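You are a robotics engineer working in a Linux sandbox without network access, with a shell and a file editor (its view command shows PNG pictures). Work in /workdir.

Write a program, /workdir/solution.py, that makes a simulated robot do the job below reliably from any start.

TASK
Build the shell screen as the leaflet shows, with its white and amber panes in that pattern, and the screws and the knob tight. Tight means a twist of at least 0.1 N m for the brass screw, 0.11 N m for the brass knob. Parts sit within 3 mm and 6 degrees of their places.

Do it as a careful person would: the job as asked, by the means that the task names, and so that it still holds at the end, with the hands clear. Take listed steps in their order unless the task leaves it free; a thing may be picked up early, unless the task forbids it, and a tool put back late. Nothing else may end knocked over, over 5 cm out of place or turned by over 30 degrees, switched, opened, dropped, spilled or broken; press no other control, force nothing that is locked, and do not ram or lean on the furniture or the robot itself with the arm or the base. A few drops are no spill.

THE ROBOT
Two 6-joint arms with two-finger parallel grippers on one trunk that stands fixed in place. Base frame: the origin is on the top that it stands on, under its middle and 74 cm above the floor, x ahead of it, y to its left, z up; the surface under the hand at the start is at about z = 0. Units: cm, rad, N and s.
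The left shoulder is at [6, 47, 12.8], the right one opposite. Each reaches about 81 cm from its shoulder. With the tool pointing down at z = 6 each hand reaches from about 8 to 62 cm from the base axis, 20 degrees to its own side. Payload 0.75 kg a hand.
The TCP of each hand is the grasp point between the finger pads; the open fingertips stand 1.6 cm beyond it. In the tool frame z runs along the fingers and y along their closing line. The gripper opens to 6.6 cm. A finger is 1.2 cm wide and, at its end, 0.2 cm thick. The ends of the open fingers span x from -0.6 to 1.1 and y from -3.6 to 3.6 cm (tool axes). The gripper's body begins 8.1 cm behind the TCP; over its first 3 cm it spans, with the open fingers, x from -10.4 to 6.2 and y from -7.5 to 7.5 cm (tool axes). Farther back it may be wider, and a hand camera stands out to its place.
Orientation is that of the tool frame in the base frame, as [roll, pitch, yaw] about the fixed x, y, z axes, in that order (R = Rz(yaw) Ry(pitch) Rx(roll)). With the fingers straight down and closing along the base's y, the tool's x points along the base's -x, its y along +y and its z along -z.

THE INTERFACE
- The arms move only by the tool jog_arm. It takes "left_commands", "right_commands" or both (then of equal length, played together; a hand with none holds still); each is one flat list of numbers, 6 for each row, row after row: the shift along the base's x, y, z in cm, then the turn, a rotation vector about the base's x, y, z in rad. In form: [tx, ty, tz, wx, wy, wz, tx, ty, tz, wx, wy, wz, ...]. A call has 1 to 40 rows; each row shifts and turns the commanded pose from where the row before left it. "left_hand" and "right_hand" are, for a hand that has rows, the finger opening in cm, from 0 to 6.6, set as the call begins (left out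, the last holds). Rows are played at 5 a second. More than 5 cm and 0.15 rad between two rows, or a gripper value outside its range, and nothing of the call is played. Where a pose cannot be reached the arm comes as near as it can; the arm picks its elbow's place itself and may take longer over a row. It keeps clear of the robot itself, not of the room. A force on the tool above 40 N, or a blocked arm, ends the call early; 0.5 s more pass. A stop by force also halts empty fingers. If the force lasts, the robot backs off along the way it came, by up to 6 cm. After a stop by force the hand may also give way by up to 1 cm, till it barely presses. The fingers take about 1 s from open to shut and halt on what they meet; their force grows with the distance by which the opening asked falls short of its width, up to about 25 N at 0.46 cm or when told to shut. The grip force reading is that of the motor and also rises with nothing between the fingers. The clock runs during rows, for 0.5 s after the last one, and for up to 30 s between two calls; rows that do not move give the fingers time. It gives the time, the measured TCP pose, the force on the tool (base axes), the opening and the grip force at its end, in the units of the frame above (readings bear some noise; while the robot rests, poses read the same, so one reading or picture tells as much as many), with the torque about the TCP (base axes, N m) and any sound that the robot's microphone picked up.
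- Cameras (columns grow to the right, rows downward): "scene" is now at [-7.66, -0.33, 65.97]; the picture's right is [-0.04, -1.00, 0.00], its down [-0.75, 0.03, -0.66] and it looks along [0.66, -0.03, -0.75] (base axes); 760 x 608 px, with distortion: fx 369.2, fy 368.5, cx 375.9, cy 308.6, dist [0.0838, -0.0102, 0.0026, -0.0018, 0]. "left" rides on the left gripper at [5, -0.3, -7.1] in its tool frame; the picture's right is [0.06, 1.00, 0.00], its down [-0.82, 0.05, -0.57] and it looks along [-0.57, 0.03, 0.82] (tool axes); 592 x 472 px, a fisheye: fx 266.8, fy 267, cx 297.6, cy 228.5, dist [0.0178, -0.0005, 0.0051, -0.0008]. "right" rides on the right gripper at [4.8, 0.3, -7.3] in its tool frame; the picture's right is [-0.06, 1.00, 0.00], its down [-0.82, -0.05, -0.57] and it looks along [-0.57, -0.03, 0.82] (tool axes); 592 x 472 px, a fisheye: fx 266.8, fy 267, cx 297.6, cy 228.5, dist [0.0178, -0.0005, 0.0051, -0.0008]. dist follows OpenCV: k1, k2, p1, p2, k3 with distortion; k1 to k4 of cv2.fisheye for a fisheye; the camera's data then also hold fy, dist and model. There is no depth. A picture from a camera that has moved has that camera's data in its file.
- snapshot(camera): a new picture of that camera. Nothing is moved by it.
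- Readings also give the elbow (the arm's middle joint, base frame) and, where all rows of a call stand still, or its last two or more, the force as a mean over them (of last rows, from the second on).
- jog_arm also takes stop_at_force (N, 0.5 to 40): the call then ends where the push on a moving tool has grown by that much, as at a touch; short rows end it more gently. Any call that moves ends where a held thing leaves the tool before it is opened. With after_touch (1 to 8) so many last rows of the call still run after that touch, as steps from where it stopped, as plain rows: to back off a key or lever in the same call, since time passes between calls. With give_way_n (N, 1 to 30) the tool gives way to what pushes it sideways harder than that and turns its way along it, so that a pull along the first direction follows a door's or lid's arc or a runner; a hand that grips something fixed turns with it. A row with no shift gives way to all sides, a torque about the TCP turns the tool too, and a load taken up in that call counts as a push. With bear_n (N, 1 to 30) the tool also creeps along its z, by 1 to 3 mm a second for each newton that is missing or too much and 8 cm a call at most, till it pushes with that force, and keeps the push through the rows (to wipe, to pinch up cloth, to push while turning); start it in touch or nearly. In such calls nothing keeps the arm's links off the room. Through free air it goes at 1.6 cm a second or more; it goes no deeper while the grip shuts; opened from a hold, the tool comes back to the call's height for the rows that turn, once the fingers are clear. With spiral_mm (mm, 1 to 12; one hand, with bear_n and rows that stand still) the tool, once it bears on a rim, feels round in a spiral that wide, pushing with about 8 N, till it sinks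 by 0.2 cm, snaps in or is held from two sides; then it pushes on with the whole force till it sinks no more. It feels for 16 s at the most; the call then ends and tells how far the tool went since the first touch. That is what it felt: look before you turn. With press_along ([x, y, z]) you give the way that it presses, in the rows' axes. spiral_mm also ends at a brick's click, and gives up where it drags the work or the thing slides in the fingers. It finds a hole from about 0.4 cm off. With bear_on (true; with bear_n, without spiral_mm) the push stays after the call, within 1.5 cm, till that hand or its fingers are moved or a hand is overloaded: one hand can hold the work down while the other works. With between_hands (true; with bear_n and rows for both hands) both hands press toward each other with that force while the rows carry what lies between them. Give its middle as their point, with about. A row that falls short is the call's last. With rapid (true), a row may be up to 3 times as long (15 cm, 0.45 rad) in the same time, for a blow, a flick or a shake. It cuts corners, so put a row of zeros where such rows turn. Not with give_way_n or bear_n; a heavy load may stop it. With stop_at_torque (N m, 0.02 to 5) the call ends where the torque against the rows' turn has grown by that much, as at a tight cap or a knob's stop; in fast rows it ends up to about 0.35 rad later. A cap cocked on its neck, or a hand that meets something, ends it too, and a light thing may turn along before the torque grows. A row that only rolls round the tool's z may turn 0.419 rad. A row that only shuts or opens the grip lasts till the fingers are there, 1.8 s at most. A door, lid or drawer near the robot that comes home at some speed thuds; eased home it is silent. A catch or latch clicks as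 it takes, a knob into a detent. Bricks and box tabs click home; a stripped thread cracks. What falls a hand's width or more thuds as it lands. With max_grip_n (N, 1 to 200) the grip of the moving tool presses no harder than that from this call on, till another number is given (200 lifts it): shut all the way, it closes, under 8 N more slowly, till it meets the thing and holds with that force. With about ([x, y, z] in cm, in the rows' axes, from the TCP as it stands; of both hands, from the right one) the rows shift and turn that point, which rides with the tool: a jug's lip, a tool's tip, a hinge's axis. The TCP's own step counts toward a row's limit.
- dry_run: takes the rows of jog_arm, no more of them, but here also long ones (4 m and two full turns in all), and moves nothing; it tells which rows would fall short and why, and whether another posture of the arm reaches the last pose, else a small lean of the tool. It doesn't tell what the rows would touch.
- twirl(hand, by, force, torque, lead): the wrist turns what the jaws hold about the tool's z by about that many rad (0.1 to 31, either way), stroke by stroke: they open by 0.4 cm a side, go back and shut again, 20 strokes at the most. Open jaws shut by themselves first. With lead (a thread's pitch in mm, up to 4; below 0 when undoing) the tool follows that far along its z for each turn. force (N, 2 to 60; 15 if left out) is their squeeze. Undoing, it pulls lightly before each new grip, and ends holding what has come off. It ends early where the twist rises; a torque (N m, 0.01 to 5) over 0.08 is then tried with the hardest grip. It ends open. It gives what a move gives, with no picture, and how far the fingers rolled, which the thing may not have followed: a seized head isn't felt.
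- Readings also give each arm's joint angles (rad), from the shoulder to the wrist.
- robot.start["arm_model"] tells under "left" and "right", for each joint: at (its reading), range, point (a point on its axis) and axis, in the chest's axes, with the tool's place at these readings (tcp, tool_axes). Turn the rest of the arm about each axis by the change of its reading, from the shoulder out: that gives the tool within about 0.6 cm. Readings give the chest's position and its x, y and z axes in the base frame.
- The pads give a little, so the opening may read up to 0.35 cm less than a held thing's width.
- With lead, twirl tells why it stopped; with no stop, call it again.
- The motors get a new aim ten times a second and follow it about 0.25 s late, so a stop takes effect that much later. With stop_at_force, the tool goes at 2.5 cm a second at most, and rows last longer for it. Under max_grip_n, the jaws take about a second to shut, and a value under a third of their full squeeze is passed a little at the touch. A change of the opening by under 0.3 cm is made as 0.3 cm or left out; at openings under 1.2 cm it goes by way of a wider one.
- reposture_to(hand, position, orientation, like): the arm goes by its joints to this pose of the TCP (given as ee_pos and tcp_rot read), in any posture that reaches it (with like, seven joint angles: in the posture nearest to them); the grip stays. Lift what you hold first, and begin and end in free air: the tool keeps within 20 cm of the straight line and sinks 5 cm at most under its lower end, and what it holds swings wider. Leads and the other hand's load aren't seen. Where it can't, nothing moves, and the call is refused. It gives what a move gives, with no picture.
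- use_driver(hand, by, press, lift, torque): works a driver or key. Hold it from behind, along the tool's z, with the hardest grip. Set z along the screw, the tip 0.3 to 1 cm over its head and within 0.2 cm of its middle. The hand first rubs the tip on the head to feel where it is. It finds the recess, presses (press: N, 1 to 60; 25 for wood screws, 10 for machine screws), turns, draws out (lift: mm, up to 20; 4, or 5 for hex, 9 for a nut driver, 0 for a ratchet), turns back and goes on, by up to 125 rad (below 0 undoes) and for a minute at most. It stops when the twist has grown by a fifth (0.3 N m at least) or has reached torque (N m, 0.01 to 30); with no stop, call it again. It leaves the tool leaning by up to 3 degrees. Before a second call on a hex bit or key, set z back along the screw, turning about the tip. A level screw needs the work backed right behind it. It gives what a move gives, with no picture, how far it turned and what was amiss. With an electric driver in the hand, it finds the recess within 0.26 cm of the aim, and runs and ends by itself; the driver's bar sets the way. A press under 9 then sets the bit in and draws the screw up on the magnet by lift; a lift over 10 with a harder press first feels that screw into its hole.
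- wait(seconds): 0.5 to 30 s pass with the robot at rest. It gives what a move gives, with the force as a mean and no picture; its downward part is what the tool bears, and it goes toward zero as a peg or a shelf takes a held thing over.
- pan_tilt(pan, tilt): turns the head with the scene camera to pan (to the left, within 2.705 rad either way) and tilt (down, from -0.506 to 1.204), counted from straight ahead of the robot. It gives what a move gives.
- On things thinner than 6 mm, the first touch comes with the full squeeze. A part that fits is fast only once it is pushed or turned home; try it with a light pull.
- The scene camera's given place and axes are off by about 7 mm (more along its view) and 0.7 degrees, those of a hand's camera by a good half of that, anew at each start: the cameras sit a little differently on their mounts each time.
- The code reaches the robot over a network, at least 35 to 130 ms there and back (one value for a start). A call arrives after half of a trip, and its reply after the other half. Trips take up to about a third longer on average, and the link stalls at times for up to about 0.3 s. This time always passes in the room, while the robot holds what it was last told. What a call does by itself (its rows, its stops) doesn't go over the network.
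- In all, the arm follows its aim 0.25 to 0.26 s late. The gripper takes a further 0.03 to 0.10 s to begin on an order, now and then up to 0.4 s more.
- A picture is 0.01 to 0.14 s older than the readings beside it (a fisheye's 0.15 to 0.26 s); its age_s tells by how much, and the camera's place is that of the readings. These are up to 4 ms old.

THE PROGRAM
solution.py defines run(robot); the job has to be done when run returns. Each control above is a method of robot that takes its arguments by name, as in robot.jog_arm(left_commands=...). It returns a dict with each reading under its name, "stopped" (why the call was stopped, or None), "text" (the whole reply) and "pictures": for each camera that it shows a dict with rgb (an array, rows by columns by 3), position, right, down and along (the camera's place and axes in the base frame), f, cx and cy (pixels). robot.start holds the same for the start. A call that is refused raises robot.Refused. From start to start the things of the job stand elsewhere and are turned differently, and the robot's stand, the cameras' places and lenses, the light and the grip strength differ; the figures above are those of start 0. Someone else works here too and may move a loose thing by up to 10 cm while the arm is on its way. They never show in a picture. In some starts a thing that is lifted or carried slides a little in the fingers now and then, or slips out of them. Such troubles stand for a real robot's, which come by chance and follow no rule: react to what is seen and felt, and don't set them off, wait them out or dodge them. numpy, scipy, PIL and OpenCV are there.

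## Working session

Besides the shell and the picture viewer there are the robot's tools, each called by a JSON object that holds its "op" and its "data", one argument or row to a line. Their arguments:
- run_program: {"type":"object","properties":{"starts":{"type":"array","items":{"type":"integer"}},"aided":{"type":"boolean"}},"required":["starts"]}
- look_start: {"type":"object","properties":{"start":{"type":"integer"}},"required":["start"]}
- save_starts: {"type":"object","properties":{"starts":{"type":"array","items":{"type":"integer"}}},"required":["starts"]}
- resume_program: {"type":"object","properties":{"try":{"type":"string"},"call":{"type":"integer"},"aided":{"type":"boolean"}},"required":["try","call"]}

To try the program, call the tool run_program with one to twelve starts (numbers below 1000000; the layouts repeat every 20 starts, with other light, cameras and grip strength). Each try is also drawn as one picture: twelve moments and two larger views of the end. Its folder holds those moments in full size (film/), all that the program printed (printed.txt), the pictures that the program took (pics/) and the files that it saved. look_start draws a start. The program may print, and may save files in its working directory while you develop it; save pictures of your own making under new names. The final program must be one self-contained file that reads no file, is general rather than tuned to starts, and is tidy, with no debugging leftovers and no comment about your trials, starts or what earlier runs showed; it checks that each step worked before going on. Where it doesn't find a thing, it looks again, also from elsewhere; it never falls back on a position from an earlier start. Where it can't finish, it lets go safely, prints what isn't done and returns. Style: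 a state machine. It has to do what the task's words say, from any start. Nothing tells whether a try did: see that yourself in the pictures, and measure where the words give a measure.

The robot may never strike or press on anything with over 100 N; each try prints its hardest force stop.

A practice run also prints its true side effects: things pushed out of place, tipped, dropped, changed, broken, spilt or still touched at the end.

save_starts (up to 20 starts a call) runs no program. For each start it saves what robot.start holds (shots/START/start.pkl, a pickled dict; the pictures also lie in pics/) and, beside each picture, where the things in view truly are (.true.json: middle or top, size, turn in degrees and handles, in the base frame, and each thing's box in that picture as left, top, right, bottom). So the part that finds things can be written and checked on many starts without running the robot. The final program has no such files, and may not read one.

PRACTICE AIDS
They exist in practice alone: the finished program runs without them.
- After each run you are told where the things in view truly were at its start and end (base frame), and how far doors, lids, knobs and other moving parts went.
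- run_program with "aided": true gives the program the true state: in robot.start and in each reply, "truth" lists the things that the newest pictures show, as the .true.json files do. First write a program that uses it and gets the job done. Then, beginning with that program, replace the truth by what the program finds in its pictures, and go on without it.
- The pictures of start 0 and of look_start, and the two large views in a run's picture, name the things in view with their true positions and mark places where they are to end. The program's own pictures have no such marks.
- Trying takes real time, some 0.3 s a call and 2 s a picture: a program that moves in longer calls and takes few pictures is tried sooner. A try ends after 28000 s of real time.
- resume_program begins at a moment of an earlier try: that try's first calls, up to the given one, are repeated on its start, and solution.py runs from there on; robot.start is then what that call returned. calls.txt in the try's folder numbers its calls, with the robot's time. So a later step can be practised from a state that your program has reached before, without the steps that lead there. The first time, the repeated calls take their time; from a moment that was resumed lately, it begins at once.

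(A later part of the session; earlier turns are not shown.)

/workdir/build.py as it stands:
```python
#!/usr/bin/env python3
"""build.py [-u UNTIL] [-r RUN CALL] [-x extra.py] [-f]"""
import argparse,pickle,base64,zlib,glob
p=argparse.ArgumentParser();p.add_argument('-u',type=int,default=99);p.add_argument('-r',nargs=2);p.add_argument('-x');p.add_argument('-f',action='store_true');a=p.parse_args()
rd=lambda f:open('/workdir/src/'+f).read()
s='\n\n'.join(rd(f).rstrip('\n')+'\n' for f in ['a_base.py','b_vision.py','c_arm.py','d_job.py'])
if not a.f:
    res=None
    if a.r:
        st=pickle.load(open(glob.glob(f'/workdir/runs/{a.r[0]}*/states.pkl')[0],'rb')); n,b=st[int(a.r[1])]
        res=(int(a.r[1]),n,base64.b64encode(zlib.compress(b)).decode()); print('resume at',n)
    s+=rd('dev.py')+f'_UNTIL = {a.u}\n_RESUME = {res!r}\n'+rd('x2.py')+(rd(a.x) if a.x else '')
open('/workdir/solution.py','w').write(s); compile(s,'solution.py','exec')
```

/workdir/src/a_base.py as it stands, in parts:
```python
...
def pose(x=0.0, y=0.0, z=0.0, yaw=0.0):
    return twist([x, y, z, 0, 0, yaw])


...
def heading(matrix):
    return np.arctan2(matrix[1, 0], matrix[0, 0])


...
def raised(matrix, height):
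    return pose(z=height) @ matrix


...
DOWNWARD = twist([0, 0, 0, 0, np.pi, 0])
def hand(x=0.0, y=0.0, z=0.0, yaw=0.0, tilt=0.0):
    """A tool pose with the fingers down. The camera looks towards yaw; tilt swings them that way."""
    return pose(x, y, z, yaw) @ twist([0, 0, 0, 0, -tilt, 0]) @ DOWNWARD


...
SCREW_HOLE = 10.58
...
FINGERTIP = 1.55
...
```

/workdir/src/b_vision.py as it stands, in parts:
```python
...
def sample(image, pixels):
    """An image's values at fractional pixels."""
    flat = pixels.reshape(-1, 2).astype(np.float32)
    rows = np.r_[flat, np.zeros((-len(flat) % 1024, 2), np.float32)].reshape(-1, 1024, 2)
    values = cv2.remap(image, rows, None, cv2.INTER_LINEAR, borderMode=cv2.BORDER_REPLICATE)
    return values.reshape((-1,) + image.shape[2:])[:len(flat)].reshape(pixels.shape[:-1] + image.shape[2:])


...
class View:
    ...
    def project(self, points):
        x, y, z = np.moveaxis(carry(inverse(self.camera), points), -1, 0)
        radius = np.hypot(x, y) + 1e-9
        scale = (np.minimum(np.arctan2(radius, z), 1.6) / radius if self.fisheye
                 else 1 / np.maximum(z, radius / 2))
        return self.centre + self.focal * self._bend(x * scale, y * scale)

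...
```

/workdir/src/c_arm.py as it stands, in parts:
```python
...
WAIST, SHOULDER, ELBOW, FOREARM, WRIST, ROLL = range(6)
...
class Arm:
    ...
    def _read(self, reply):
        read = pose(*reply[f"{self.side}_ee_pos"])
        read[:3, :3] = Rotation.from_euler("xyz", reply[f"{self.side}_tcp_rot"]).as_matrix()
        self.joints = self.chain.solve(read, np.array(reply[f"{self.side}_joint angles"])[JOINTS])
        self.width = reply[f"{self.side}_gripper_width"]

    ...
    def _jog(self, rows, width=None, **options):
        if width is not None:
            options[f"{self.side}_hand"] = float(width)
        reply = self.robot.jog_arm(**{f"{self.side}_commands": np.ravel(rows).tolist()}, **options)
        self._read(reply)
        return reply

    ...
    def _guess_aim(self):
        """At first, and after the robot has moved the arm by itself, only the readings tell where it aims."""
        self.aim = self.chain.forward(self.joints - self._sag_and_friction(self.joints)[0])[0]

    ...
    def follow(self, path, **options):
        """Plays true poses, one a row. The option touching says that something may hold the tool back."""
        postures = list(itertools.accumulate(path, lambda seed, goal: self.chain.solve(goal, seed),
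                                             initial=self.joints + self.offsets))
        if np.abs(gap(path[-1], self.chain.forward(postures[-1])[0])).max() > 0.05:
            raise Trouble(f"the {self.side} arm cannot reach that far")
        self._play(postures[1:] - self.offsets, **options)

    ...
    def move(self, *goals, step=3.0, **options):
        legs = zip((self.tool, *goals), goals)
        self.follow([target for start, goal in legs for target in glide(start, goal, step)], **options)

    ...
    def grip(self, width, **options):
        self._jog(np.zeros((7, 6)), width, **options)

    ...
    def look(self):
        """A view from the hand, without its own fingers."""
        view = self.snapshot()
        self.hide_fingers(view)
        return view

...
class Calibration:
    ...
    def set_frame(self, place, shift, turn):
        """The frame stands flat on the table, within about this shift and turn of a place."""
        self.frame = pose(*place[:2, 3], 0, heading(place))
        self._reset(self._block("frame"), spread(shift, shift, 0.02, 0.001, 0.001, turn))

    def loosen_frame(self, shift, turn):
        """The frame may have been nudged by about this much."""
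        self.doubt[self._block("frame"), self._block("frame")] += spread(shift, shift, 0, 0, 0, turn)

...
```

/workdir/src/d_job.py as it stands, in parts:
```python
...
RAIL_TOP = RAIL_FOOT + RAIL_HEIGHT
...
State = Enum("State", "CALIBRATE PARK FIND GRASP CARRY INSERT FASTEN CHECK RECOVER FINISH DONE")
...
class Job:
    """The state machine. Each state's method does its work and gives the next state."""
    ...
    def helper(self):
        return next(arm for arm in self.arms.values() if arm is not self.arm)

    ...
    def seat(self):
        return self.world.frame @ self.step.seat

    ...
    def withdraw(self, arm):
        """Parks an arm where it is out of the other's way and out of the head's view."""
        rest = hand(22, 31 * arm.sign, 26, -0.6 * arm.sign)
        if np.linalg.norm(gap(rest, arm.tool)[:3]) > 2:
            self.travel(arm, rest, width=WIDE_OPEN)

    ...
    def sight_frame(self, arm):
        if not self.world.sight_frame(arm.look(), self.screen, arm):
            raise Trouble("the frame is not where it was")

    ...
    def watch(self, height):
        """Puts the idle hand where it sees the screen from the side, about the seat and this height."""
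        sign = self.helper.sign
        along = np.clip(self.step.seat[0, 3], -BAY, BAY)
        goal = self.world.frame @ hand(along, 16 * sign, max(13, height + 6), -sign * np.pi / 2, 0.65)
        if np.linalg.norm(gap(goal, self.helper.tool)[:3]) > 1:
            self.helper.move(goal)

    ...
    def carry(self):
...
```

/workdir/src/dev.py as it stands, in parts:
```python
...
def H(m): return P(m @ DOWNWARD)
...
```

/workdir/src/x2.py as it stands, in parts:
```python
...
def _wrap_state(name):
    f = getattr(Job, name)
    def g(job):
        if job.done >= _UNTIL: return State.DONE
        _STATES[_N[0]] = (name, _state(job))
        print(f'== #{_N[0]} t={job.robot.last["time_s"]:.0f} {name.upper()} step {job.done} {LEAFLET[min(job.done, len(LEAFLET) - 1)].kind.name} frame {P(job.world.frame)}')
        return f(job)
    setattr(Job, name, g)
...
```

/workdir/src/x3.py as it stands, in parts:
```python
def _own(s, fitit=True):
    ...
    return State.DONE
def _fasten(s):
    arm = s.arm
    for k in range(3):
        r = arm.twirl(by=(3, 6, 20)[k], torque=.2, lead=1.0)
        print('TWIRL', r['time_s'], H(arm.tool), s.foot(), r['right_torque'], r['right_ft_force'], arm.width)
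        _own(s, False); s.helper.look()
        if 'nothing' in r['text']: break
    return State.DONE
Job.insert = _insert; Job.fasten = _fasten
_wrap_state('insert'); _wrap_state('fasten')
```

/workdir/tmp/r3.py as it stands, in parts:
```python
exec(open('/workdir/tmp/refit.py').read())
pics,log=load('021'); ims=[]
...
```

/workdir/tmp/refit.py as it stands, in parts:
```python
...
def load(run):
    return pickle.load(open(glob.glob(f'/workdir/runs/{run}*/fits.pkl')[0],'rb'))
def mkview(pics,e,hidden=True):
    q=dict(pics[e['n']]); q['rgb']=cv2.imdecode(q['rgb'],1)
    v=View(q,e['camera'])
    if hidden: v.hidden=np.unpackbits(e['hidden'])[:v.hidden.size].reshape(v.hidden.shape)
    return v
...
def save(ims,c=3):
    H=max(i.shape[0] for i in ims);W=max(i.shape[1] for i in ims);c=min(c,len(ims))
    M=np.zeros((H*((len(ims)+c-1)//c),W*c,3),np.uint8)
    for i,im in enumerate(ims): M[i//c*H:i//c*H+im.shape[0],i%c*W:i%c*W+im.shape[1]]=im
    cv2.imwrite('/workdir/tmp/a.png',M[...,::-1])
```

View /workdir/tmp/a.png

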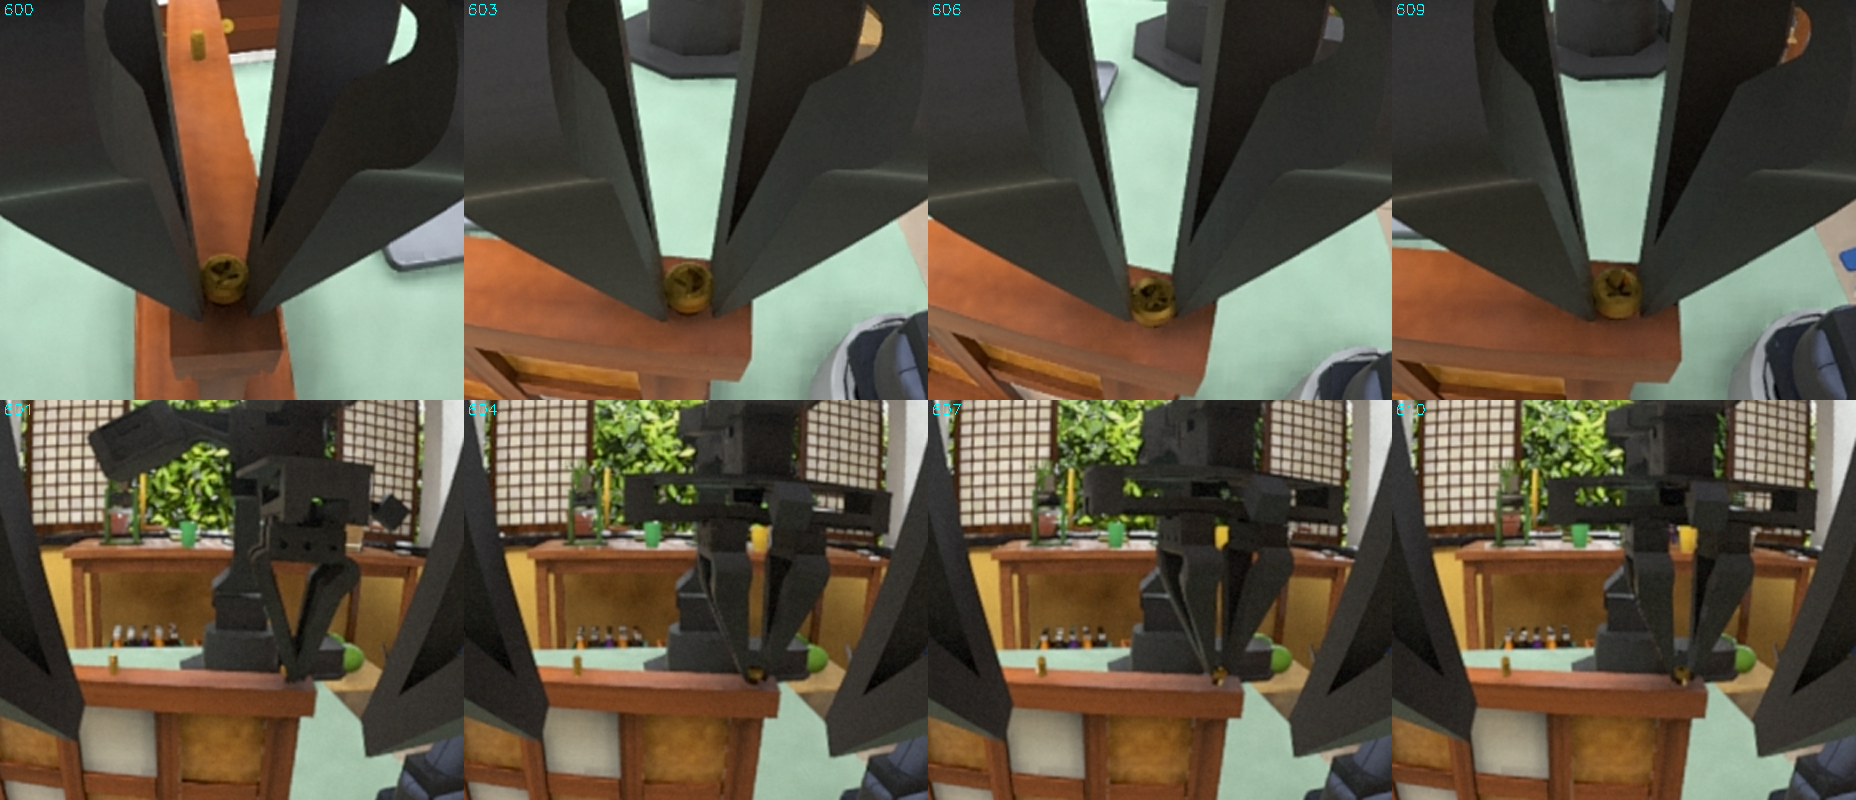

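View /workdir/runs/023_start0/film.png

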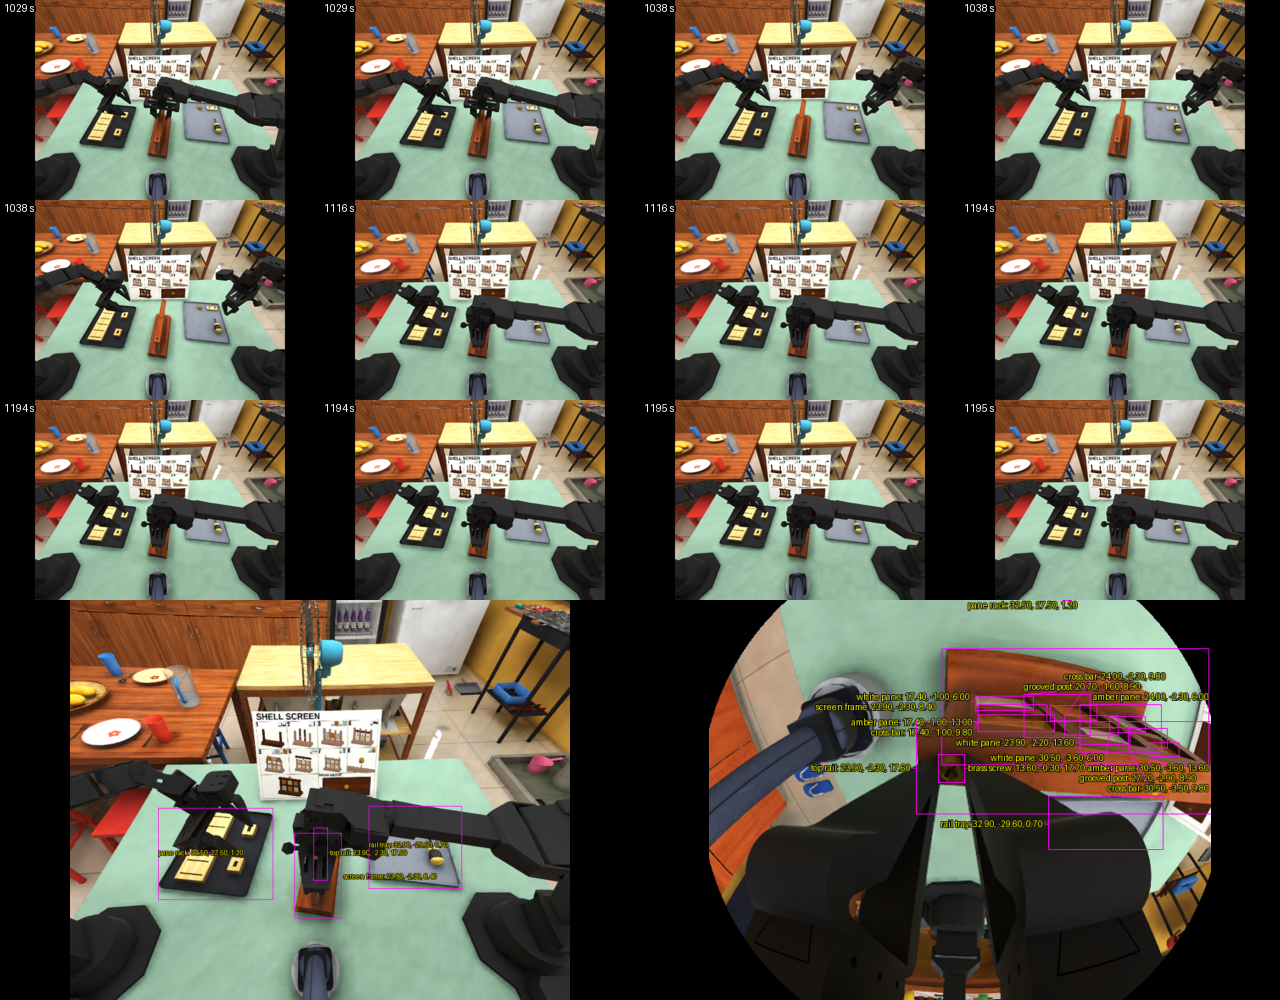

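```bash
cd /workdir && python3 - <<'E'
s=open('src/x3.py').read()
a=s.index('def _fasten'); b=s.index('Job.insert =')
s=s[:a]+'''def _fasten(s):
    arm = s.arm
    s.withdraw(s.helper)
    def at(yaw, z): return pose(*s.seat[:2, 3], 0, yaw) @ hand(0.25, 0, z)
    def rep(tag):
        r = s.robot.last
        print(tag, r['time_s'], H(arm.tool), 'T', r['right_torque'], 'F', r['right_ft_force'], 'w', arm.width, r['right_grip_force'])
    z = RAIL_TOP + FINGERTIP + 0.1
    yaw = heading(arm.tool @ DOWNWARD)
    arm.grip(2.2)
    for k in range(14):
        arm.follow([at(y, z + .1) for y in np.linspace(yaw, 1.8, 25)[1:]])
        _own(s, False)
        arm.move(at(1.8, z), step=.3, touching=True)
        arm.grip(0); rep('GRIP %d' % k)
        for a, b in ((1.8, 0.3), (0.3, -1.2)):
            arm.follow([at(y, z) for y in np.linspace(a, b, 13)[1:]], touching=True); rep('TURN')
        yaw = -1.2
        tq = s.robot.last['right_torque'][2]
        arm.grip(2.2); rep('OPEN')
        _own(s, False)
        if abs(tq) > .15: break
    arm.move(raised(arm.tool, 4))
    s.withdraw(arm); s.watch(18); s.helper.look()
    return State.DONE
'''+s[b:]
open('src/x3.py','w').write(s)
E
./build.py -r 020 573 -x x3.py
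```

```text
resume at check
```

{"op": "resume_program", "data": {
  "try": "020_start0",
  "call": 573,
  "aided": true
}}

```text
start 0: the program ran to its end; ended at 1387 s after 143 calls; force stops 0; side effects: none; picture: runs/024_start0/film.png
truly, at the start (base frame, cm): screen frame middle [34.3, 2.7, 8.4], turned -4.0 degrees; white pane middle [24.2, 33.4, 3.4], turned -100.0 degrees; amber pane middle [36.1, 31.3, 3.4], turned -100.0 degrees; white pane middle [28.2, 32.7, 3.4], turned -100.0 degrees; amber pane middle [40.0, 30.6, 3.4], turned -100.0 degrees; white pane middle [32.1, 32.0, 3.4], turned -100.0 degrees; amber pane middle [43.9, 29.9, 3.4], turned -100.0 degrees; grooved post middle [26.2, 21.9, 8.3], turned -100.0 degrees; grooved post middle [38.0, 19.8, 8.3], turned -100.0 degrees; cross bar middle [35.1, -28.7, 1.2], turned -94.0 degrees; cross bar middle [30.3, -28.1, 1.2], turned -103.0 degrees; cross bar middle [25.6, -27.4, 1.2], turned -96.0 degrees; top rail middle [34.0, -21.7, 1.9], turned -8.0 degrees; brass screw middle [41.7, -35.8, 1.4], turned -98.0 degrees; brass screw middle [41.3, -39.3, 1.4], turned -98.0 degrees; brass knob middle [42.0, -29.6, 1.8], turned -98.0 degrees
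truly, at the end (base frame, cm): screen frame middle [23.4, -2.9, 8.4], turned -9.0 degrees; white pane middle [16.9, -1.9, 6.0], turned -9.0 degrees; amber pane middle [23.4, -2.9, 6.0], turned -9.0 degrees; white pane middle [30.1, -3.9, 6.0], turned -9.0 degrees; amber pane middle [16.9, -1.9, 13.6], turned -9.0 degrees; white pane middle [23.4, -2.8, 13.6], turned -9.0 degrees; amber pane middle [30.0, -3.9, 13.6], turned -9.0 degrees; grooved post middle [20.1, -2.4, 8.9], turned -9.0 degrees; grooved post middle [26.7, -3.4, 8.9], turned -9.0 degrees; cross bar middle [30.1, -3.9, 9.8], turned 171.0 degrees; cross bar middle [16.9, -1.9, 9.8], turned 171.0 degrees; cross bar middle [23.4, -2.9, 9.8], turned 171.0 degrees; top rail middle [23.4, -2.9, 17.6], turned -9.0 degrees; brass screw middle [13.0, -1.3, 17.2], turned 55.0 degrees; brass screw middle [41.2, -39.3, 1.4], turned -98.0 degrees; brass knob middle [42.0, -29.6, 1.8], turned -98.0 degrees

   #698 fit 34 score 0.82 at (23.67,-2.75,-0.05|-0.0,-0.0,-8.9) moved [-0.01 -0.08 -0.03|0.0 -0.0 0.0] sd [0.01 0.01 0.02|0.0 0.1 0.0]
   #699 right -> (13.16,-0.88,19.48|0.0,-0.0,103.1) err [-0.01 0.04 0.11|0.0 -0.0 -0.1] F [-0.2, 5.6, 1.7] w 2.23 T
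GRIP 12 1344.0 (13.10,-0.85,19.59|0.1,-0.0,103.1) T [0.09, -0.07, 0.01] F [0.0, 1.5, 0.6] w 0.92 25.1
   #701 right -> (13.45,-1.05,19.48|0.0,-0.0,17.2) err [-0.20 0.07 0.10|0.6 0.2 0.2] F [1.0, 10.5, 4.0] w 0.92 T
TURN 1347.9 (13.26,-0.98,19.58|0.7,0.0,17.4) T [-0.06, 0.13, 0.09] F [1.0, 10.5, 4.0] w 0.92 24.7
   #702 right -> (13.31,-1.35,19.48|0.0,-0.0,-68.8) err [-0.09 -0.04 0.09|0.8 -0.1 0.4] F [0.4, 2.0, 0.1] w 0.9 T
TURN 1351.7 (13.21,-1.39,19.57|0.4,0.7,-68.4) T [-0.15, 0.0, 0.06] F [0.4, 2.0, 0.1] w 0.9 24.5
OPEN 1353.9 (13.21,-1.39,19.58|0.4,0.9,-68.7) T [-0.07, -0.05, 0.02] F [-0.2, 1.8, 0.7] w 2.21 0.0
   #704 fit 34 score 0.78 at (23.66,-2.72,0.00|-0.0,-0.0,-8.8) moved [-0.02 0.04 0.02|0.0 -0.0 0.1] sd [0.01 0.01 0.02|0.0 0.1 0.1]
   #705 right -> (13.14,-0.86,19.58|-0.0,-0.0,103.1) err [0.02 -0.06 -0.06|0.0 -0.1 0.0] F [1.3, 11.2, 4.8] w 2.21 
   #706 fit 34 score 0.82 at (23.58,-2.81,-0.16|-0.1,0.0,-8.7) moved [-0.06 -0.09 -0.14|-0.0 0.1 0.1] sd [0.01 0.01 0.02|0.0 0.1 0.0]
   #707 right -> (13.09,-1.00,19.48|0.0,-0.0,103.1) err [-0.02 0.01 0.00|0.1 -0.1 0.0] F [1.5, 4.0, 0.9] w 2.21 T
GRIP 13 1364.8 (13.04,-0.99,19.49|-0.0,-0.0,103.2) T [0.05, -0.04, 0.03] F [1.0, 3.6, -1.0] w 0.99 25.1
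   #709 right -> (13.39,-1.17,19.48|0.0,-0.0,17.2) err [-0.08 0.03 0.02|0.5 0.2 0.1] F [-0.1, -0.5, 0.2] w 0.97 T
TURN 1368.6 (13.31,-1.14,19.50|0.6,0.1,17.3) T [0.33, 0.04, 0.1] F [-0.1, -0.5, 0.2] w 0.97 24.8
   #710 right -> (13.24,-1.47,19.48|0.0,-0.0,-68.8) err [-0.01 0.04 0.01|0.6 -0.2 -0.1] F [-0.5, -2.7, 1.1] w 0.97 T
TURN 1372.5 (13.23,-1.44,19.49|0.4,0.5,-68.8) T [0.23, -0.1, 0.02] F [-0.5, -2.7, 1.1] w 0.97 25.2
OPEN 1374.7 (13.22,-1.46,19.60|0.4,0.5,-68.8) T [0.25, -0.09, 0.02] F [-0.3, -2.9, -3.1] w 2.25 0.1
   #712 fit 34 score 0.79 at (23.69,-2.76,0.06|0.1,-0.1,-8.7) moved [0.06 0.10 0.07|0.1 -0.0 -0.0] sd [0.01 0.01 0.02|0.0 0.1 0.1]
   #713 right -> (13.27,-1.49,23.53|0.3,0.5,-68.8) err [-0.14 -0.13 0.07|0.5 -0.1 0.0] F [-2.1, -8.3, -6.5] w 2.25 
   #714 right -> (22.00,-31.00,26.00|0.0,-0.0,34.4) err [-0.05 -0.07 0.30|0.3 -0.3 -0.2] F [2.3, -0.8, 2.6] w 6.59 
   #715 left -> (19.39,14.04,23.97|0.0,-37.3,-98.7) err [0.00 0.12 -0.10|0.3 -0.1 -0.1] F [-0.3, -0.6, -1.6] w 6.57 
calls 716 real 614
```

```bash
cd /workdir && sed -n '/INSERT/,$p' runs/024*/printed.txt | cut -c1-170 | grep -v " -> " | head -130
```

```text
== #590 t=1064 INSERT step 12 screw frame (24.09,-2.15,-0.02|-0.0,0.0,-11.2)
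   lined up (0, 0) 1 [-0.04 -0.05 18.04]
   #593 fit 34 score 0.80 at (24.09,-2.17,-0.05|-0.0,-0.1,-11.2) moved [0.01 -0.02 -0.03|-0.0 -0.1 -0.0] sd [0.02 0.02 0.03|0.0 0.1 0.1]
   #593 fit SCREW score 0.78 at (13.66,-0.15,18.06|-0.2,-0.5,-11.4) moved [0.00 -0.00 -0.00|-0.0 -0.5 0.0] sd [0.03 0.02 0.03|0.7 1.0 0.6]
   own [-0.02 -0.05 18.09] (13.64,-0.13,20.93|-0.2,0.1,-11.4) held [-0.02 -0.01  2.86]
   dipped [ 0.15 -0.08 17.45] [-1.1, 3.7, 0.1]
   #595 fit 34 score 0.80 at (24.06,-2.17,-0.04|-0.0,-0.1,-11.2) moved [-0.00 -0.00 -0.02|0.0 -0.0 0.0] sd [0.02 0.01 0.03|0.0 0.1 0.1]
   #595 fit SCREW score 0.86 at (13.82,-0.25,17.46|-1.1,-0.8,-11.5) moved [0.01 0.00 -0.00|0.0 -1.0 -0.0] sd [0.04 0.02 0.03|0.7 1.1 0.6]
   own [ 0.18 -0.08 17.48] (13.81,-0.19,20.32|-1.2,0.2,-11.5) held [-0.03 -0.    2.86]
PECK 0 IN [ 0.18 -0.08 17.48]
   #597 fit 34 score 0.81 at (24.06,-2.28,-0.04|-0.1,-0.1,-11.0) moved [0.04 -0.08 -0.02|-0.0 -0.0 0.2] sd [0.02 0.01 0.02|0.0 0.1 0.1]
   #597 fit SCREW score 0.53 at (13.65,-0.21,16.72|0.3,0.0,-11.3) moved [-0.03 0.00 -0.00|0.0 -0.2 -0.0] sd [0.05 0.04 0.03|0.8 1.6 0.6]
   own [-0.01  0.02 16.74] (13.65,-0.23,19.59|0.3,0.2,-11.3) held [0.   0.   2.87]
== #598 t=1074 FASTEN step 12 screw frame (24.04,-2.25,-0.02|-0.0,-0.0,-11.0)
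   #602 fit 34 score 0.84 at (24.05,-2.44,-0.05|-0.2,0.0,-10.7) moved [0.04 -0.18 -0.03|-0.2 0.0 0.3] sd [0.02 0.01 0.02|0.0 0.1 0.0]
GRIP 0 1091.4 (13.62,-0.08,19.35|-0.3,0.1,103.2) T [-0.16, 0.09, 0.01] F [0.5, 7.0, 4.3] w 0.99 25.3
TURN 1095.3 (13.66,-0.16,19.34|0.2,0.3,17.4) T [0.27, 0.0, 0.03] F [-1.0, -1.3, 0.3] w 0.99 25.1
TURN 1099.2 (13.57,-0.51,19.35|-0.4,0.6,-68.4) T [0.26, -0.09, 0.04] F [-2.2, 0.1, -0.9] w 0.99 25.1
OPEN 1101.4 (13.83,-0.60,19.40|-0.3,0.5,-68.7) T [0.21, 0.04, 0.06] F [-1.3, -1.4, -2.9] w 2.18 0.1
   #608 fit 34 score 0.82 at (24.08,-2.30,0.04|0.1,0.0,-10.0) moved [0.01 0.02 0.06|0.1 0.0 0.7] sd [0.01 0.01 0.02|0.0 0.1 0.1]
   #610 fit 34 score 0.84 at (23.97,-2.51,-0.08|-0.1,0.0,-9.9) moved [-0.09 -0.15 -0.06|-0.1 0.0 0.1] sd [0.01 0.01 0.02|0.0 0.1 0.0]
GRIP 1 1112.6 (13.54,-0.40,19.33|-0.0,0.2,103.1) T [0.02, -0.02, 0.02] F [1.2, 8.0, 1.4] w 0.97 25.4
TURN 1116.4 (13.55,-0.65,19.33|0.3,0.4,17.4) T [0.29, 0.01, 0.05] F [-0.9, -3.0, 0.2] w 0.97 25.1
TURN 1120.4 (13.50,-0.87,19.31|-0.2,0.7,-68.2) T [0.29, -0.03, 0.03] F [-1.9, 3.7, -0.4] w 0.97 24.9
OPEN 1122.7 (13.66,-0.98,19.36|0.1,0.5,-68.5) T [0.23, 0.02, 0.04] F [0.1, -0.6, -1.4] w 2.16 0.1
   #616 fit 34 score 0.83 at (24.03,-2.54,0.04|0.1,-0.0,-9.1) moved [0.04 -0.04 0.06|0.1 -0.0 0.7] sd [0.01 0.01 0.02|0.0 0.1 0.1]
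   #618 fit 34 score 0.83 at (23.89,-2.80,-0.11|-0.2,0.0,-9.1) moved [-0.09 -0.23 -0.09|-0.2 0.1 0.1] sd [0.01 0.01 0.02|0.0 0.1 0.0]
GRIP 2 1133.8 (13.45,-0.72,19.38|-0.0,-0.4,103.2) T [-0.28, 0.12, 0.0] F [1.4, 11.1, 8.0] w 0.97 24.9
TURN 1137.6 (13.53,-1.02,19.40|0.3,0.1,17.5) T [0.11, -0.11, 0.02] F [-1.0, -0.3, -1.7] w 0.97 25.1
TURN 1141.4 (13.40,-1.30,19.35|0.2,0.5,-68.5) T [-0.31, 0.0, 0.03] F [1.6, 14.0, 6.5] w 0.97 25.1
OPEN 1143.7 (13.47,-1.38,19.36|0.1,0.4,-68.7) T [0.21, -0.09, 0.05] F [-0.3, 3.8, 0.5] w 2.16 0.0
   #624 fit 34 score 0.78 at (23.96,-2.66,0.06|0.1,-0.0,-8.2) moved [0.01 0.07 0.08|0.2 -0.0 0.8] sd [0.01 0.01 0.02|0.0 0.1 0.1]
   #626 fit 34 score 0.81 at (23.88,-2.87,-0.07|-0.0,-0.0,-8.2) moved [-0.06 -0.11 -0.06|0.0 0.0 0.1] sd [0.01 0.01 0.02|0.0 0.1 0.0]
GRIP 3 1154.9 (13.32,-1.11,19.60|-0.1,-0.3,103.1) T [0.05, -0.12, -0.02] F [-1.6, -0.5, 0.1] w 0.97 24.6
TURN 1158.8 (13.48,-1.28,19.56|0.7,-0.0,17.2) T [-0.1, 0.11, 0.02] F [0.0, 4.8, 1.2] w 0.97 25.2
TURN 1162.6 (13.37,-1.52,19.55|0.2,0.7,-68.6) T [-0.03, 0.03, -0.01] F [-0.7, 5.0, -0.2] w 0.97 24.9
OPEN 1164.8 (13.53,-1.56,19.54|0.3,0.6,-68.7) T [0.01, -0.09, 0.0] F [0.5, 4.9, 1.9] w 2.16 0.1
   #632 fit 34 score 0.80 at (23.94,-2.89,-0.03|-0.2,-0.1,-7.9) moved [0.06 0.01 -0.01|-0.1 -0.1 0.3] sd [0.01 0.01 0.02|0.0 0.1 0.1]
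   #634 fit 34 score 0.82 at (23.83,-2.95,-0.02|-0.2,0.1,-8.0) moved [-0.04 -0.15 -0.00|-0.1 0.1 -0.0] sd [0.01 0.01 0.02|0.0 0.1 0.0]
GRIP 4 1175.7 (13.29,-1.11,19.63|0.0,-0.2,103.1) T [0.1, -0.06, -0.04] F [-0.4, -1.7, 0.6] w 0.97 25.1
TURN 1179.6 (13.54,-1.24,19.58|0.7,-0.1,17.2) T [-0.06, 0.09, 0.02] F [0.4, 5.7, 0.9] w 0.97 25.4
TURN 1183.5 (13.41,-1.50,19.54|0.4,0.5,-68.7) T [-0.08, -0.09, 0.03] F [0.4, 6.3, 0.9] w 0.97 25.2
OPEN 1185.8 (13.45,-1.53,19.52|0.3,0.5,-68.8) T [-0.11, -0.04, 0.04] F [0.7, 6.2, 2.2] w 2.16 0.1
   #640 fit 34 score 0.80 at (23.99,-2.75,0.01|-0.0,-0.2,-7.9) moved [0.07 0.12 0.02|0.0 -0.1 0.1] sd [0.01 0.01 0.02|0.0 0.1 0.1]
   #642 fit 34 score 0.82 at (23.82,-2.80,-0.05|-0.0,0.1,-8.0) moved [-0.08 -0.05 -0.03|0.0 0.1 -0.0] sd [0.01 0.01 0.02|0.0 0.1 0.0]
GRIP 5 1196.7 (13.28,-1.07,19.36|-0.1,-0.0,103.2) T [-0.28, 0.08, -0.02] F [2.5, 11.4, 5.0] w 0.99 25.2
TURN 1200.5 (13.56,-1.28,19.38|0.2,0.0,17.3) T [-0.19, -0.09, 0.03] F [0.3, 4.5, -0.9] w 0.99 25.2
TURN 1204.4 (13.44,-1.48,19.35|0.4,0.2,-68.5) T [-0.28, -0.06, 0.03] F [2.1, 11.5, 4.2] w 0.99 25.1
OPEN 1206.6 (13.43,-1.57,19.40|0.2,0.0,-68.8) T [0.21, -0.1, 0.07] F [-0.6, -0.5, -2.4] w 2.18 0.0
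   #648 fit 34 score 0.74 at (23.93,-2.79,-0.01|-0.1,-0.1,-8.5) moved [0.02 0.05 0.01|-0.0 -0.1 -0.6] sd [0.01 0.01 0.02|0.0 0.1 0.1]
   #650 fit 34 score 0.83 at (23.88,-2.76,-0.13|0.0,0.0,-8.4) moved [-0.01 -0.01 -0.11|0.1 0.0 0.1] sd [0.01 0.01 0.02|0.0 0.1 0.0]
GRIP 6 1217.8 (13.25,-1.00,19.50|0.1,-0.1,103.2) T [-0.18, -0.05, -0.06] F [0.5, 6.0, 1.1] w 0.97 25.1
TURN 1221.6 (13.57,-1.19,19.49|0.7,-0.2,17.3) T [-0.24, 0.13, 0.02] F [1.1, 13.8, 7.2] w 0.97 25.9
TURN 1225.4 (13.42,-1.45,19.47|0.2,0.4,-68.9) T [0.22, -0.13, 0.01] F [-1.4, -5.0, 0.1] w 0.97 24.9
OPEN 1227.7 (13.45,-1.50,19.53|0.1,0.4,-68.9) T [0.2, -0.08, -0.03] F [-0.6, -4.7, -3.0] w 2.16 0.1
   #656 fit 34 score 0.77 at (23.92,-2.80,0.03|-0.0,-0.0,-8.6) moved [0.02 0.05 0.05|0.0 -0.0 -0.2] sd [0.01 0.01 0.02|0.0 0.1 0.1]
   #658 fit 34 score 0.82 at (23.86,-2.88,0.05|-0.2,-0.1,-8.6) moved [-0.03 -0.08 0.07|-0.1 -0.1 -0.0] sd [0.01 0.01 0.02|0.0 0.1 0.0]
GRIP 7 1238.5 (13.26,-0.84,19.54|0.2,-0.1,103.3) T [-0.2, -0.04, -0.05] F [-0.6, 4.9, 0.1] w 0.97 25.0
TURN 1242.4 (13.51,-1.06,19.52|0.5,0.1,17.2) T [0.15, -0.11, -0.02] F [-1.1, -1.4, 0.1] w 0.97 24.7
TURN 1246.2 (13.38,-1.30,19.48|0.2,0.5,-68.7) T [0.25, -0.17, -0.04] F [-1.8, -4.5, -0.3] w 0.97 25.0
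OPEN 1248.4 (13.52,-1.35,19.50|0.4,0.6,-69.0) T [-0.23, 0.01, -0.04] F [0.9, 4.8, 2.1] w 2.16 0.1
   #664 fit 34 score 0.79 at (23.87,-2.70,-0.00|-0.0,-0.1,-8.6) moved [0.00 0.08 0.02|0.0 -0.0 -0.0] sd [0.01 0.01 0.02|0.0 0.1 0.1]
   #666 fit 34 score 0.83 at (23.80,-2.69,-0.06|0.0,0.1,-8.6) moved [-0.05 0.01 -0.04|0.1 0.1 0.1] sd [0.01 0.01 0.02|0.0 0.1 0.0]
GRIP 8 1259.8 (13.26,-1.00,19.67|0.2,0.1,103.1) T [-0.1, 0.01, 0.05] F [0.7, 5.6, 1.1] w 0.92 25.4
TURN 1263.6 (13.50,-1.12,19.63|0.6,0.1,17.2) T [0.1, 0.08, 0.07] F [-0.9, 1.6, 0.6] w 0.92 24.8
TURN 1267.4 (13.39,-1.34,19.63|0.5,0.7,-68.7) T [0.06, -0.06, 0.01] F [0.4, -0.4, 0.8] w 0.92 25.5
OPEN 1269.7 (13.41,-1.34,19.63|0.5,0.7,-68.7) T [-0.09, -0.07, -0.02] F [1.0, 2.7, 0.4] w 2.23 0.0
   #672 fit 34 score 0.79 at (23.90,-2.78,0.00|-0.1,-0.1,-8.7) moved [0.06 -0.01 0.02|-0.0 -0.1 -0.1] sd [0.01 0.01 0.02|0.0 0.1 0.1]
   #674 fit 34 score 0.82 at (23.81,-2.84,-0.00|-0.1,-0.0,-8.6) moved [-0.03 -0.10 0.02|-0.1 0.0 0.0] sd [0.01 0.01 0.02|0.0 0.1 0.0]
GRIP 9 1280.6 (13.26,-0.98,19.49|0.2,0.3,103.2) T [0.1, -0.03, -0.02] F [0.4, 2.4, -0.7] w 0.97 25.2
TURN 1284.4 (13.40,-1.04,19.49|0.6,0.1,17.2) T [-0.08, 0.12, -0.04] F [0.5, 5.7, 1.1] w 0.97 25.1
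TURN 1288.4 (13.32,-1.25,19.45|0.4,0.8,-68.7) T [0.21, -0.16, -0.04] F [0.7, 6.2, -0.4] w 0.97 25.1
OPEN 1290.6 (13.37,-1.32,19.47|0.2,0.7,-68.7) T [0.2, -0.09, 0.0] F [0.4, 3.9, 0.0] w 2.16 0.1
   #680 fit 34 score 0.79 at (23.84,-2.71,0.00|-0.0,-0.1,-8.5) moved [-0.01 0.06 0.02|0.0 -0.0 0.2] sd [0.01 0.01 0.02|0.0 0.1 0.1]
   #682 fit 34 score 0.82 at (23.79,-2.91,-0.01|-0.2,-0.0,-8.5) moved [-0.00 -0.18 0.00|-0.1 -0.0 0.0] sd [0.01 0.01 0.02|0.0 0.1 0.0]
GRIP 10 1301.9 (13.19,-0.85,19.36|0.1,0.2,103.2) T [0.11, -0.05, 0.0] F [-0.5, -2.0, -0.5] w 0.99 24.9
TURN 1305.8 (13.46,-1.17,19.34|0.3,-0.0,17.1) T [-0.28, 0.13, 0.0] F [1.0, 11.8, 6.0] w 0.99 25.3
TURN 1309.6 (13.33,-1.44,19.33|0.2,0.5,-68.6) T [0.28, -0.15, 0.0] F [0.8, -0.4, 0.9] w 0.99 25.2
OPEN 1311.8 (13.30,-1.54,19.39|-0.0,0.3,-68.8) T [0.22, -0.07, 0.05] F [-0.5, -1.5, -2.9] w 2.18 0.0
   #688 fit 34 score 0.78 at (23.80,-2.71,0.01|0.0,-0.0,-8.2) moved [-0.01 0.11 0.02|0.1 -0.0 0.3] sd [0.01 0.01 0.02|0.0 0.1 0.1]
   #690 fit 34 score 0.82 at (23.75,-2.91,-0.04|-0.1,-0.0,-8.2) moved [-0.03 -0.14 -0.02|-0.1 0.0 0.0] sd [0.01 0.01 0.02|0.0 0.1 0.0]
GRIP 11 1322.9 (13.13,-0.83,19.70|-0.1,-0.6,103.4) T [-0.06, 0.09, 0.04] F [-0.4, 3.6, 0.2] w 0.92 25.5
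TURN 1326.7 (13.41,-1.38,19.61|0.3,-0.0,17.1) T [0.07, -0.07, -0.01] F [-0.6, -0.7, 0.0] w 0.92 25.0
TURN 1330.6 (13.34,-1.61,19.58|0.1,0.6,-68.5) T [-0.28, 0.01, 0.08] F [1.1, 8.9, 6.6] w 0.92 25.2
OPEN 1332.8 (13.33,-1.66,19.63|-0.0,0.5,-68.7) T [0.25, -0.1, 0.04] F [-0.2, -4.5, -3.5] w 2.23 0.1
   #696 fit 34 score 0.74 at (23.64,-2.57,-0.02|0.1,0.0,-8.9) moved [-0.16 0.28 0.00|0.1 0.1 -0.7] sd [0.01 0.01 0.02|0.0 0.1 0.1]
   #698 fit 34 score 0.82 at (23.67,-2.75,-0.05|-0.0,-0.0,-8.9) moved [-0.01 -0.08 -0.03|0.0 -0.0 0.0] sd [0.01 0.01 0.02|0.0 0.1 0.0]
GRIP 12 1344.0 (13.10,-0.85,19.59|0.1,-0.0,103.1) T [0.09, -0.07, 0.01] F [0.0, 1.5, 0.6] w 0.92 25.1
TURN 1347.9 (13.26,-0.98,19.58|0.7,0.0,17.4) T [-0.06, 0.13, 0.09] F [1.0, 10.5, 4.0] w 0.92 24.7
TURN 1351.7 (13.21,-1.39,19.57|0.4,0.7,-68.4) T [-0.15, 0.0, 0.06] F [0.4, 2.0, 0.1] w 0.9 24.5
OPEN 1353.9 (13.21,-1.39,19.58|0.4,0.9,-68.7) T [-0.07, -0.05, 0.02] F [-0.2, 1.8, 0.7] w 2.21 0.0
   #704 fit 34 score 0.78 at (23.66,-2.72,0.00|-0.0,-0.0,-8.8) moved [-0.02 0.04 0.02|0.0 -0.0 0.1] sd [0.01 0.01 0.02|0.0 0.1 0.1]
   #706 fit 34 score 0.82 at (23.58,-2.81,-0.16|-0.1,0.0,-8.7) moved [-0.06 -0.09 -0.14|-0.0 0.1 0.1] sd [0.01 0.01 0.02|0.0 0.1 0.0]
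GRIP 13 1364.8 (13.04,-0.99,19.49|-0.0,-0.0,103.2) T [0.05, -0.04, 0.03] F [1.0, 3.6, -1.0] w 0.99 25.1
TURN 1368.6 (13.31,-1.14,19.50|0.6,0.1,17.3) T [0.33, 0.04, 0.1] F [-0.1, -0.5, 0.2] w 0.97 24.8
TURN 1372.5 (13.23,-1.44,19.49|0.4,0.5,-68.8) T [0.23, -0.1, 0.02] F [-0.5, -2.7, 1.1] w 0.97 25.2
OPEN 1374.7 (13.22,-1.46,19.60|0.4,0.5,-68.8) T [0.25, -0.09, 0.02] F [-0.3, -2.9, -3.1] w 2.25 0.1
   #712 fit 34 score 0.79 at (23.69,-2.76,0.06|0.1,-0.1,-8.7) moved [0.06 0.10 0.07|0.1 -0.0 -0.0] sd [0.01 0.01 0.02|0.0 0.1 0.1]
calls 716 real 614
```

```bash
cd /workdir && cat > tmp/r4.py <<'E'
exec(open('/workdir/tmp/refit.py').read())
pics,log=load(sys.argv[1]); ims=[]
for e in log:
    if e['name']==34 and e['n']>=int(sys.argv[2]):
        v=mkview(pics,e,False); fr=e['pose']
        x,y=np.meshgrid(np.linspace(-1.1,1.1,170),np.linspace(1.1,-1.1,170))
        p=carry(fr,np.stack([x-SCREW_HOLE,y,np.full_like(x,18.45)],-1))
        im=sample(v.rgb,v.project(p)); im=np.ascontiguousarray((255*(np.clip(im,0,255)/255)**.7).astype(np.uint8))
        cv2.putText(im,str(e['n']),(3,14),0,.5,(0,255,255),1); ims.append(im)
save(ims,8)
E
python3 tmp/r4.py 024 597
```

```text
(no output)
```

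View /workdir/tmp/a.png

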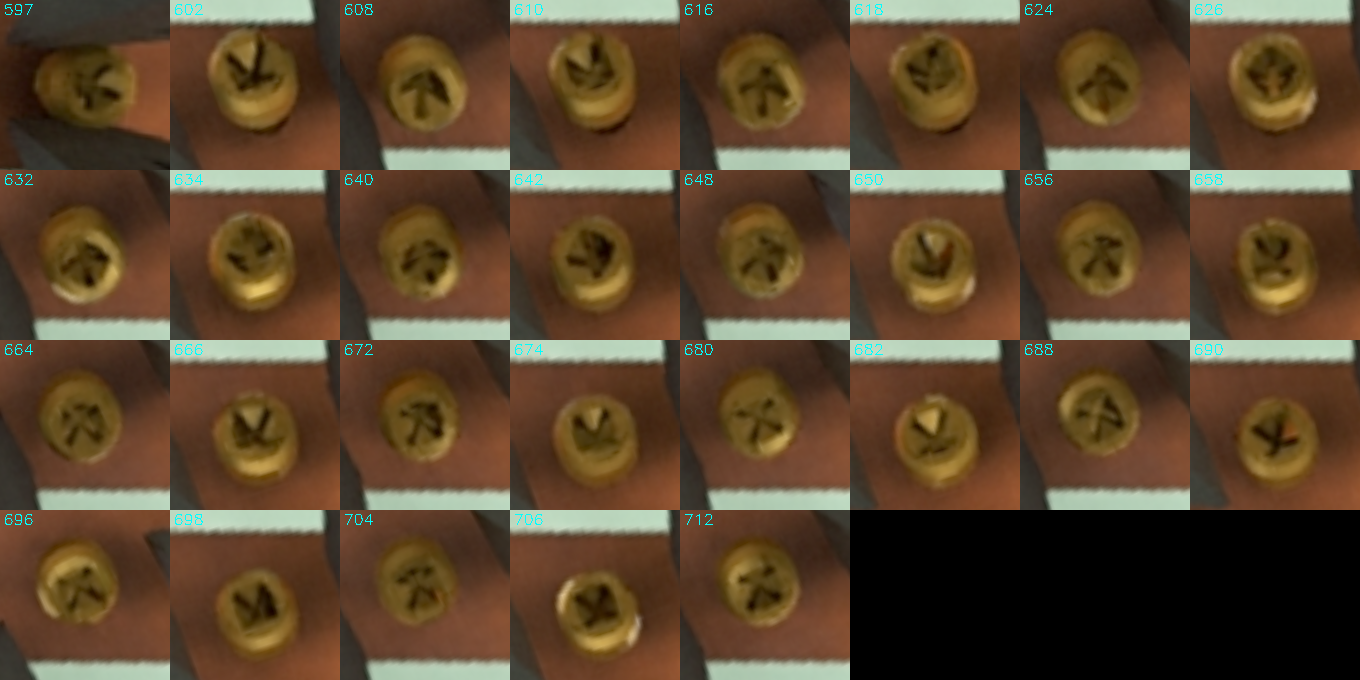

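```bash
cd /workdir
cat > src/x3.py <<'E'
def _own(s):
    arm = s.arm
    s.world.loosen_frame(0.08, 0.008)
    s.world.sight_frame(arm.look(), s.screen, arm)
    print([t for t in _TRUTH['t'] if 'screw' in t['name']][:1])
def _after_resume(job):
    _N[0] = 687
    for a in job.arms.values(): a._read(job.robot.start); a._guess_aim()
    job.world.set_frame(pose(23.8, -2.75, 0, np.radians(-8.3)), .2, .02)
def _fasten(s):
    arm = s.arm
    def at(yaw, z): return pose(*s.seat[:2, 3], 0, yaw) @ hand(0.25, 0, z)
    def rep(tag):
        r = s.robot.last
        ax = Rotation.from_euler('xyz', r['right_tcp_rot']).as_matrix()[:, 2]
        print(tag, r['time_s'], H(arm.tool), 'Tz %.3f' % (ax @ r['right_torque']), r['right_torque'], 'F', r['right_ft_force'], 'w', arm.width, r['right_grip_force'], 'roll', r['right_joint angles'][-1])
    def roll(by, step, **kw):
        n = int(round(abs(by) / step)); ax = arm.aim[:3, 2]
        q0 = arm.joints[-1]
        r = arm._jog([np.r_[0, 0, 0, ax * by / n]] * n, **kw)
        arm.aim = arm.aim @ pose(yaw=arm.joints[-1] - q0 if r['stopped'] else by)
        rep('  ROLL %s %s rolled %.3f' % (by, kw, arm.joints[-1] - q0))
    z = RAIL_TOP + FINGERTIP + 0.05
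    _own(s)
    for k, tq in enumerate([.05, .05, .08, .1, .12, .15, .2, .25]):
        yaw = heading(arm.tool @ DOWNWARD)
        arm.follow([at(y, z + .1) for y in np.linspace(yaw, 1.0, 3 + int(abs(yaw - 1) / .13))[1:]])
        _own(s)
        arm.move(at(1.0, z), step=.3, touching=True)
        if k == 0:
            for _ in range(2): roll(.3, .05, stop_at_torque=.03)
            roll(-.6, .1)
        arm.grip(0); rep('GRIP %d' % k)
        for _ in range(3):
            roll(2.0 if k < 2 else 0.4, .1 if k < 2 else .04, stop_at_torque=tq)
            if k < 2: break
        arm.grip(2.2); rep('OPEN')
        _own(s)
    arm.move(raised(arm.tool, 4))
    s.withdraw(arm); s.watch(18); s.helper.look()
    return State.DONE
Job.fasten = _fasten
_wrap_state('fasten')
E
./build.py -r 024 598 -x x3.py; sed -n '684,690p' runs/024*/calls.txt
```

```text
resume at fasten
684 1301.9 s jog_arm
685 1305.8 s jog_arm
686 1309.6 s jog_arm
687 1311.8 s jog_arm
688 1312.0 s snapshot
689 1318.4 s jog_arm
690 1318.6 s snapshot
```

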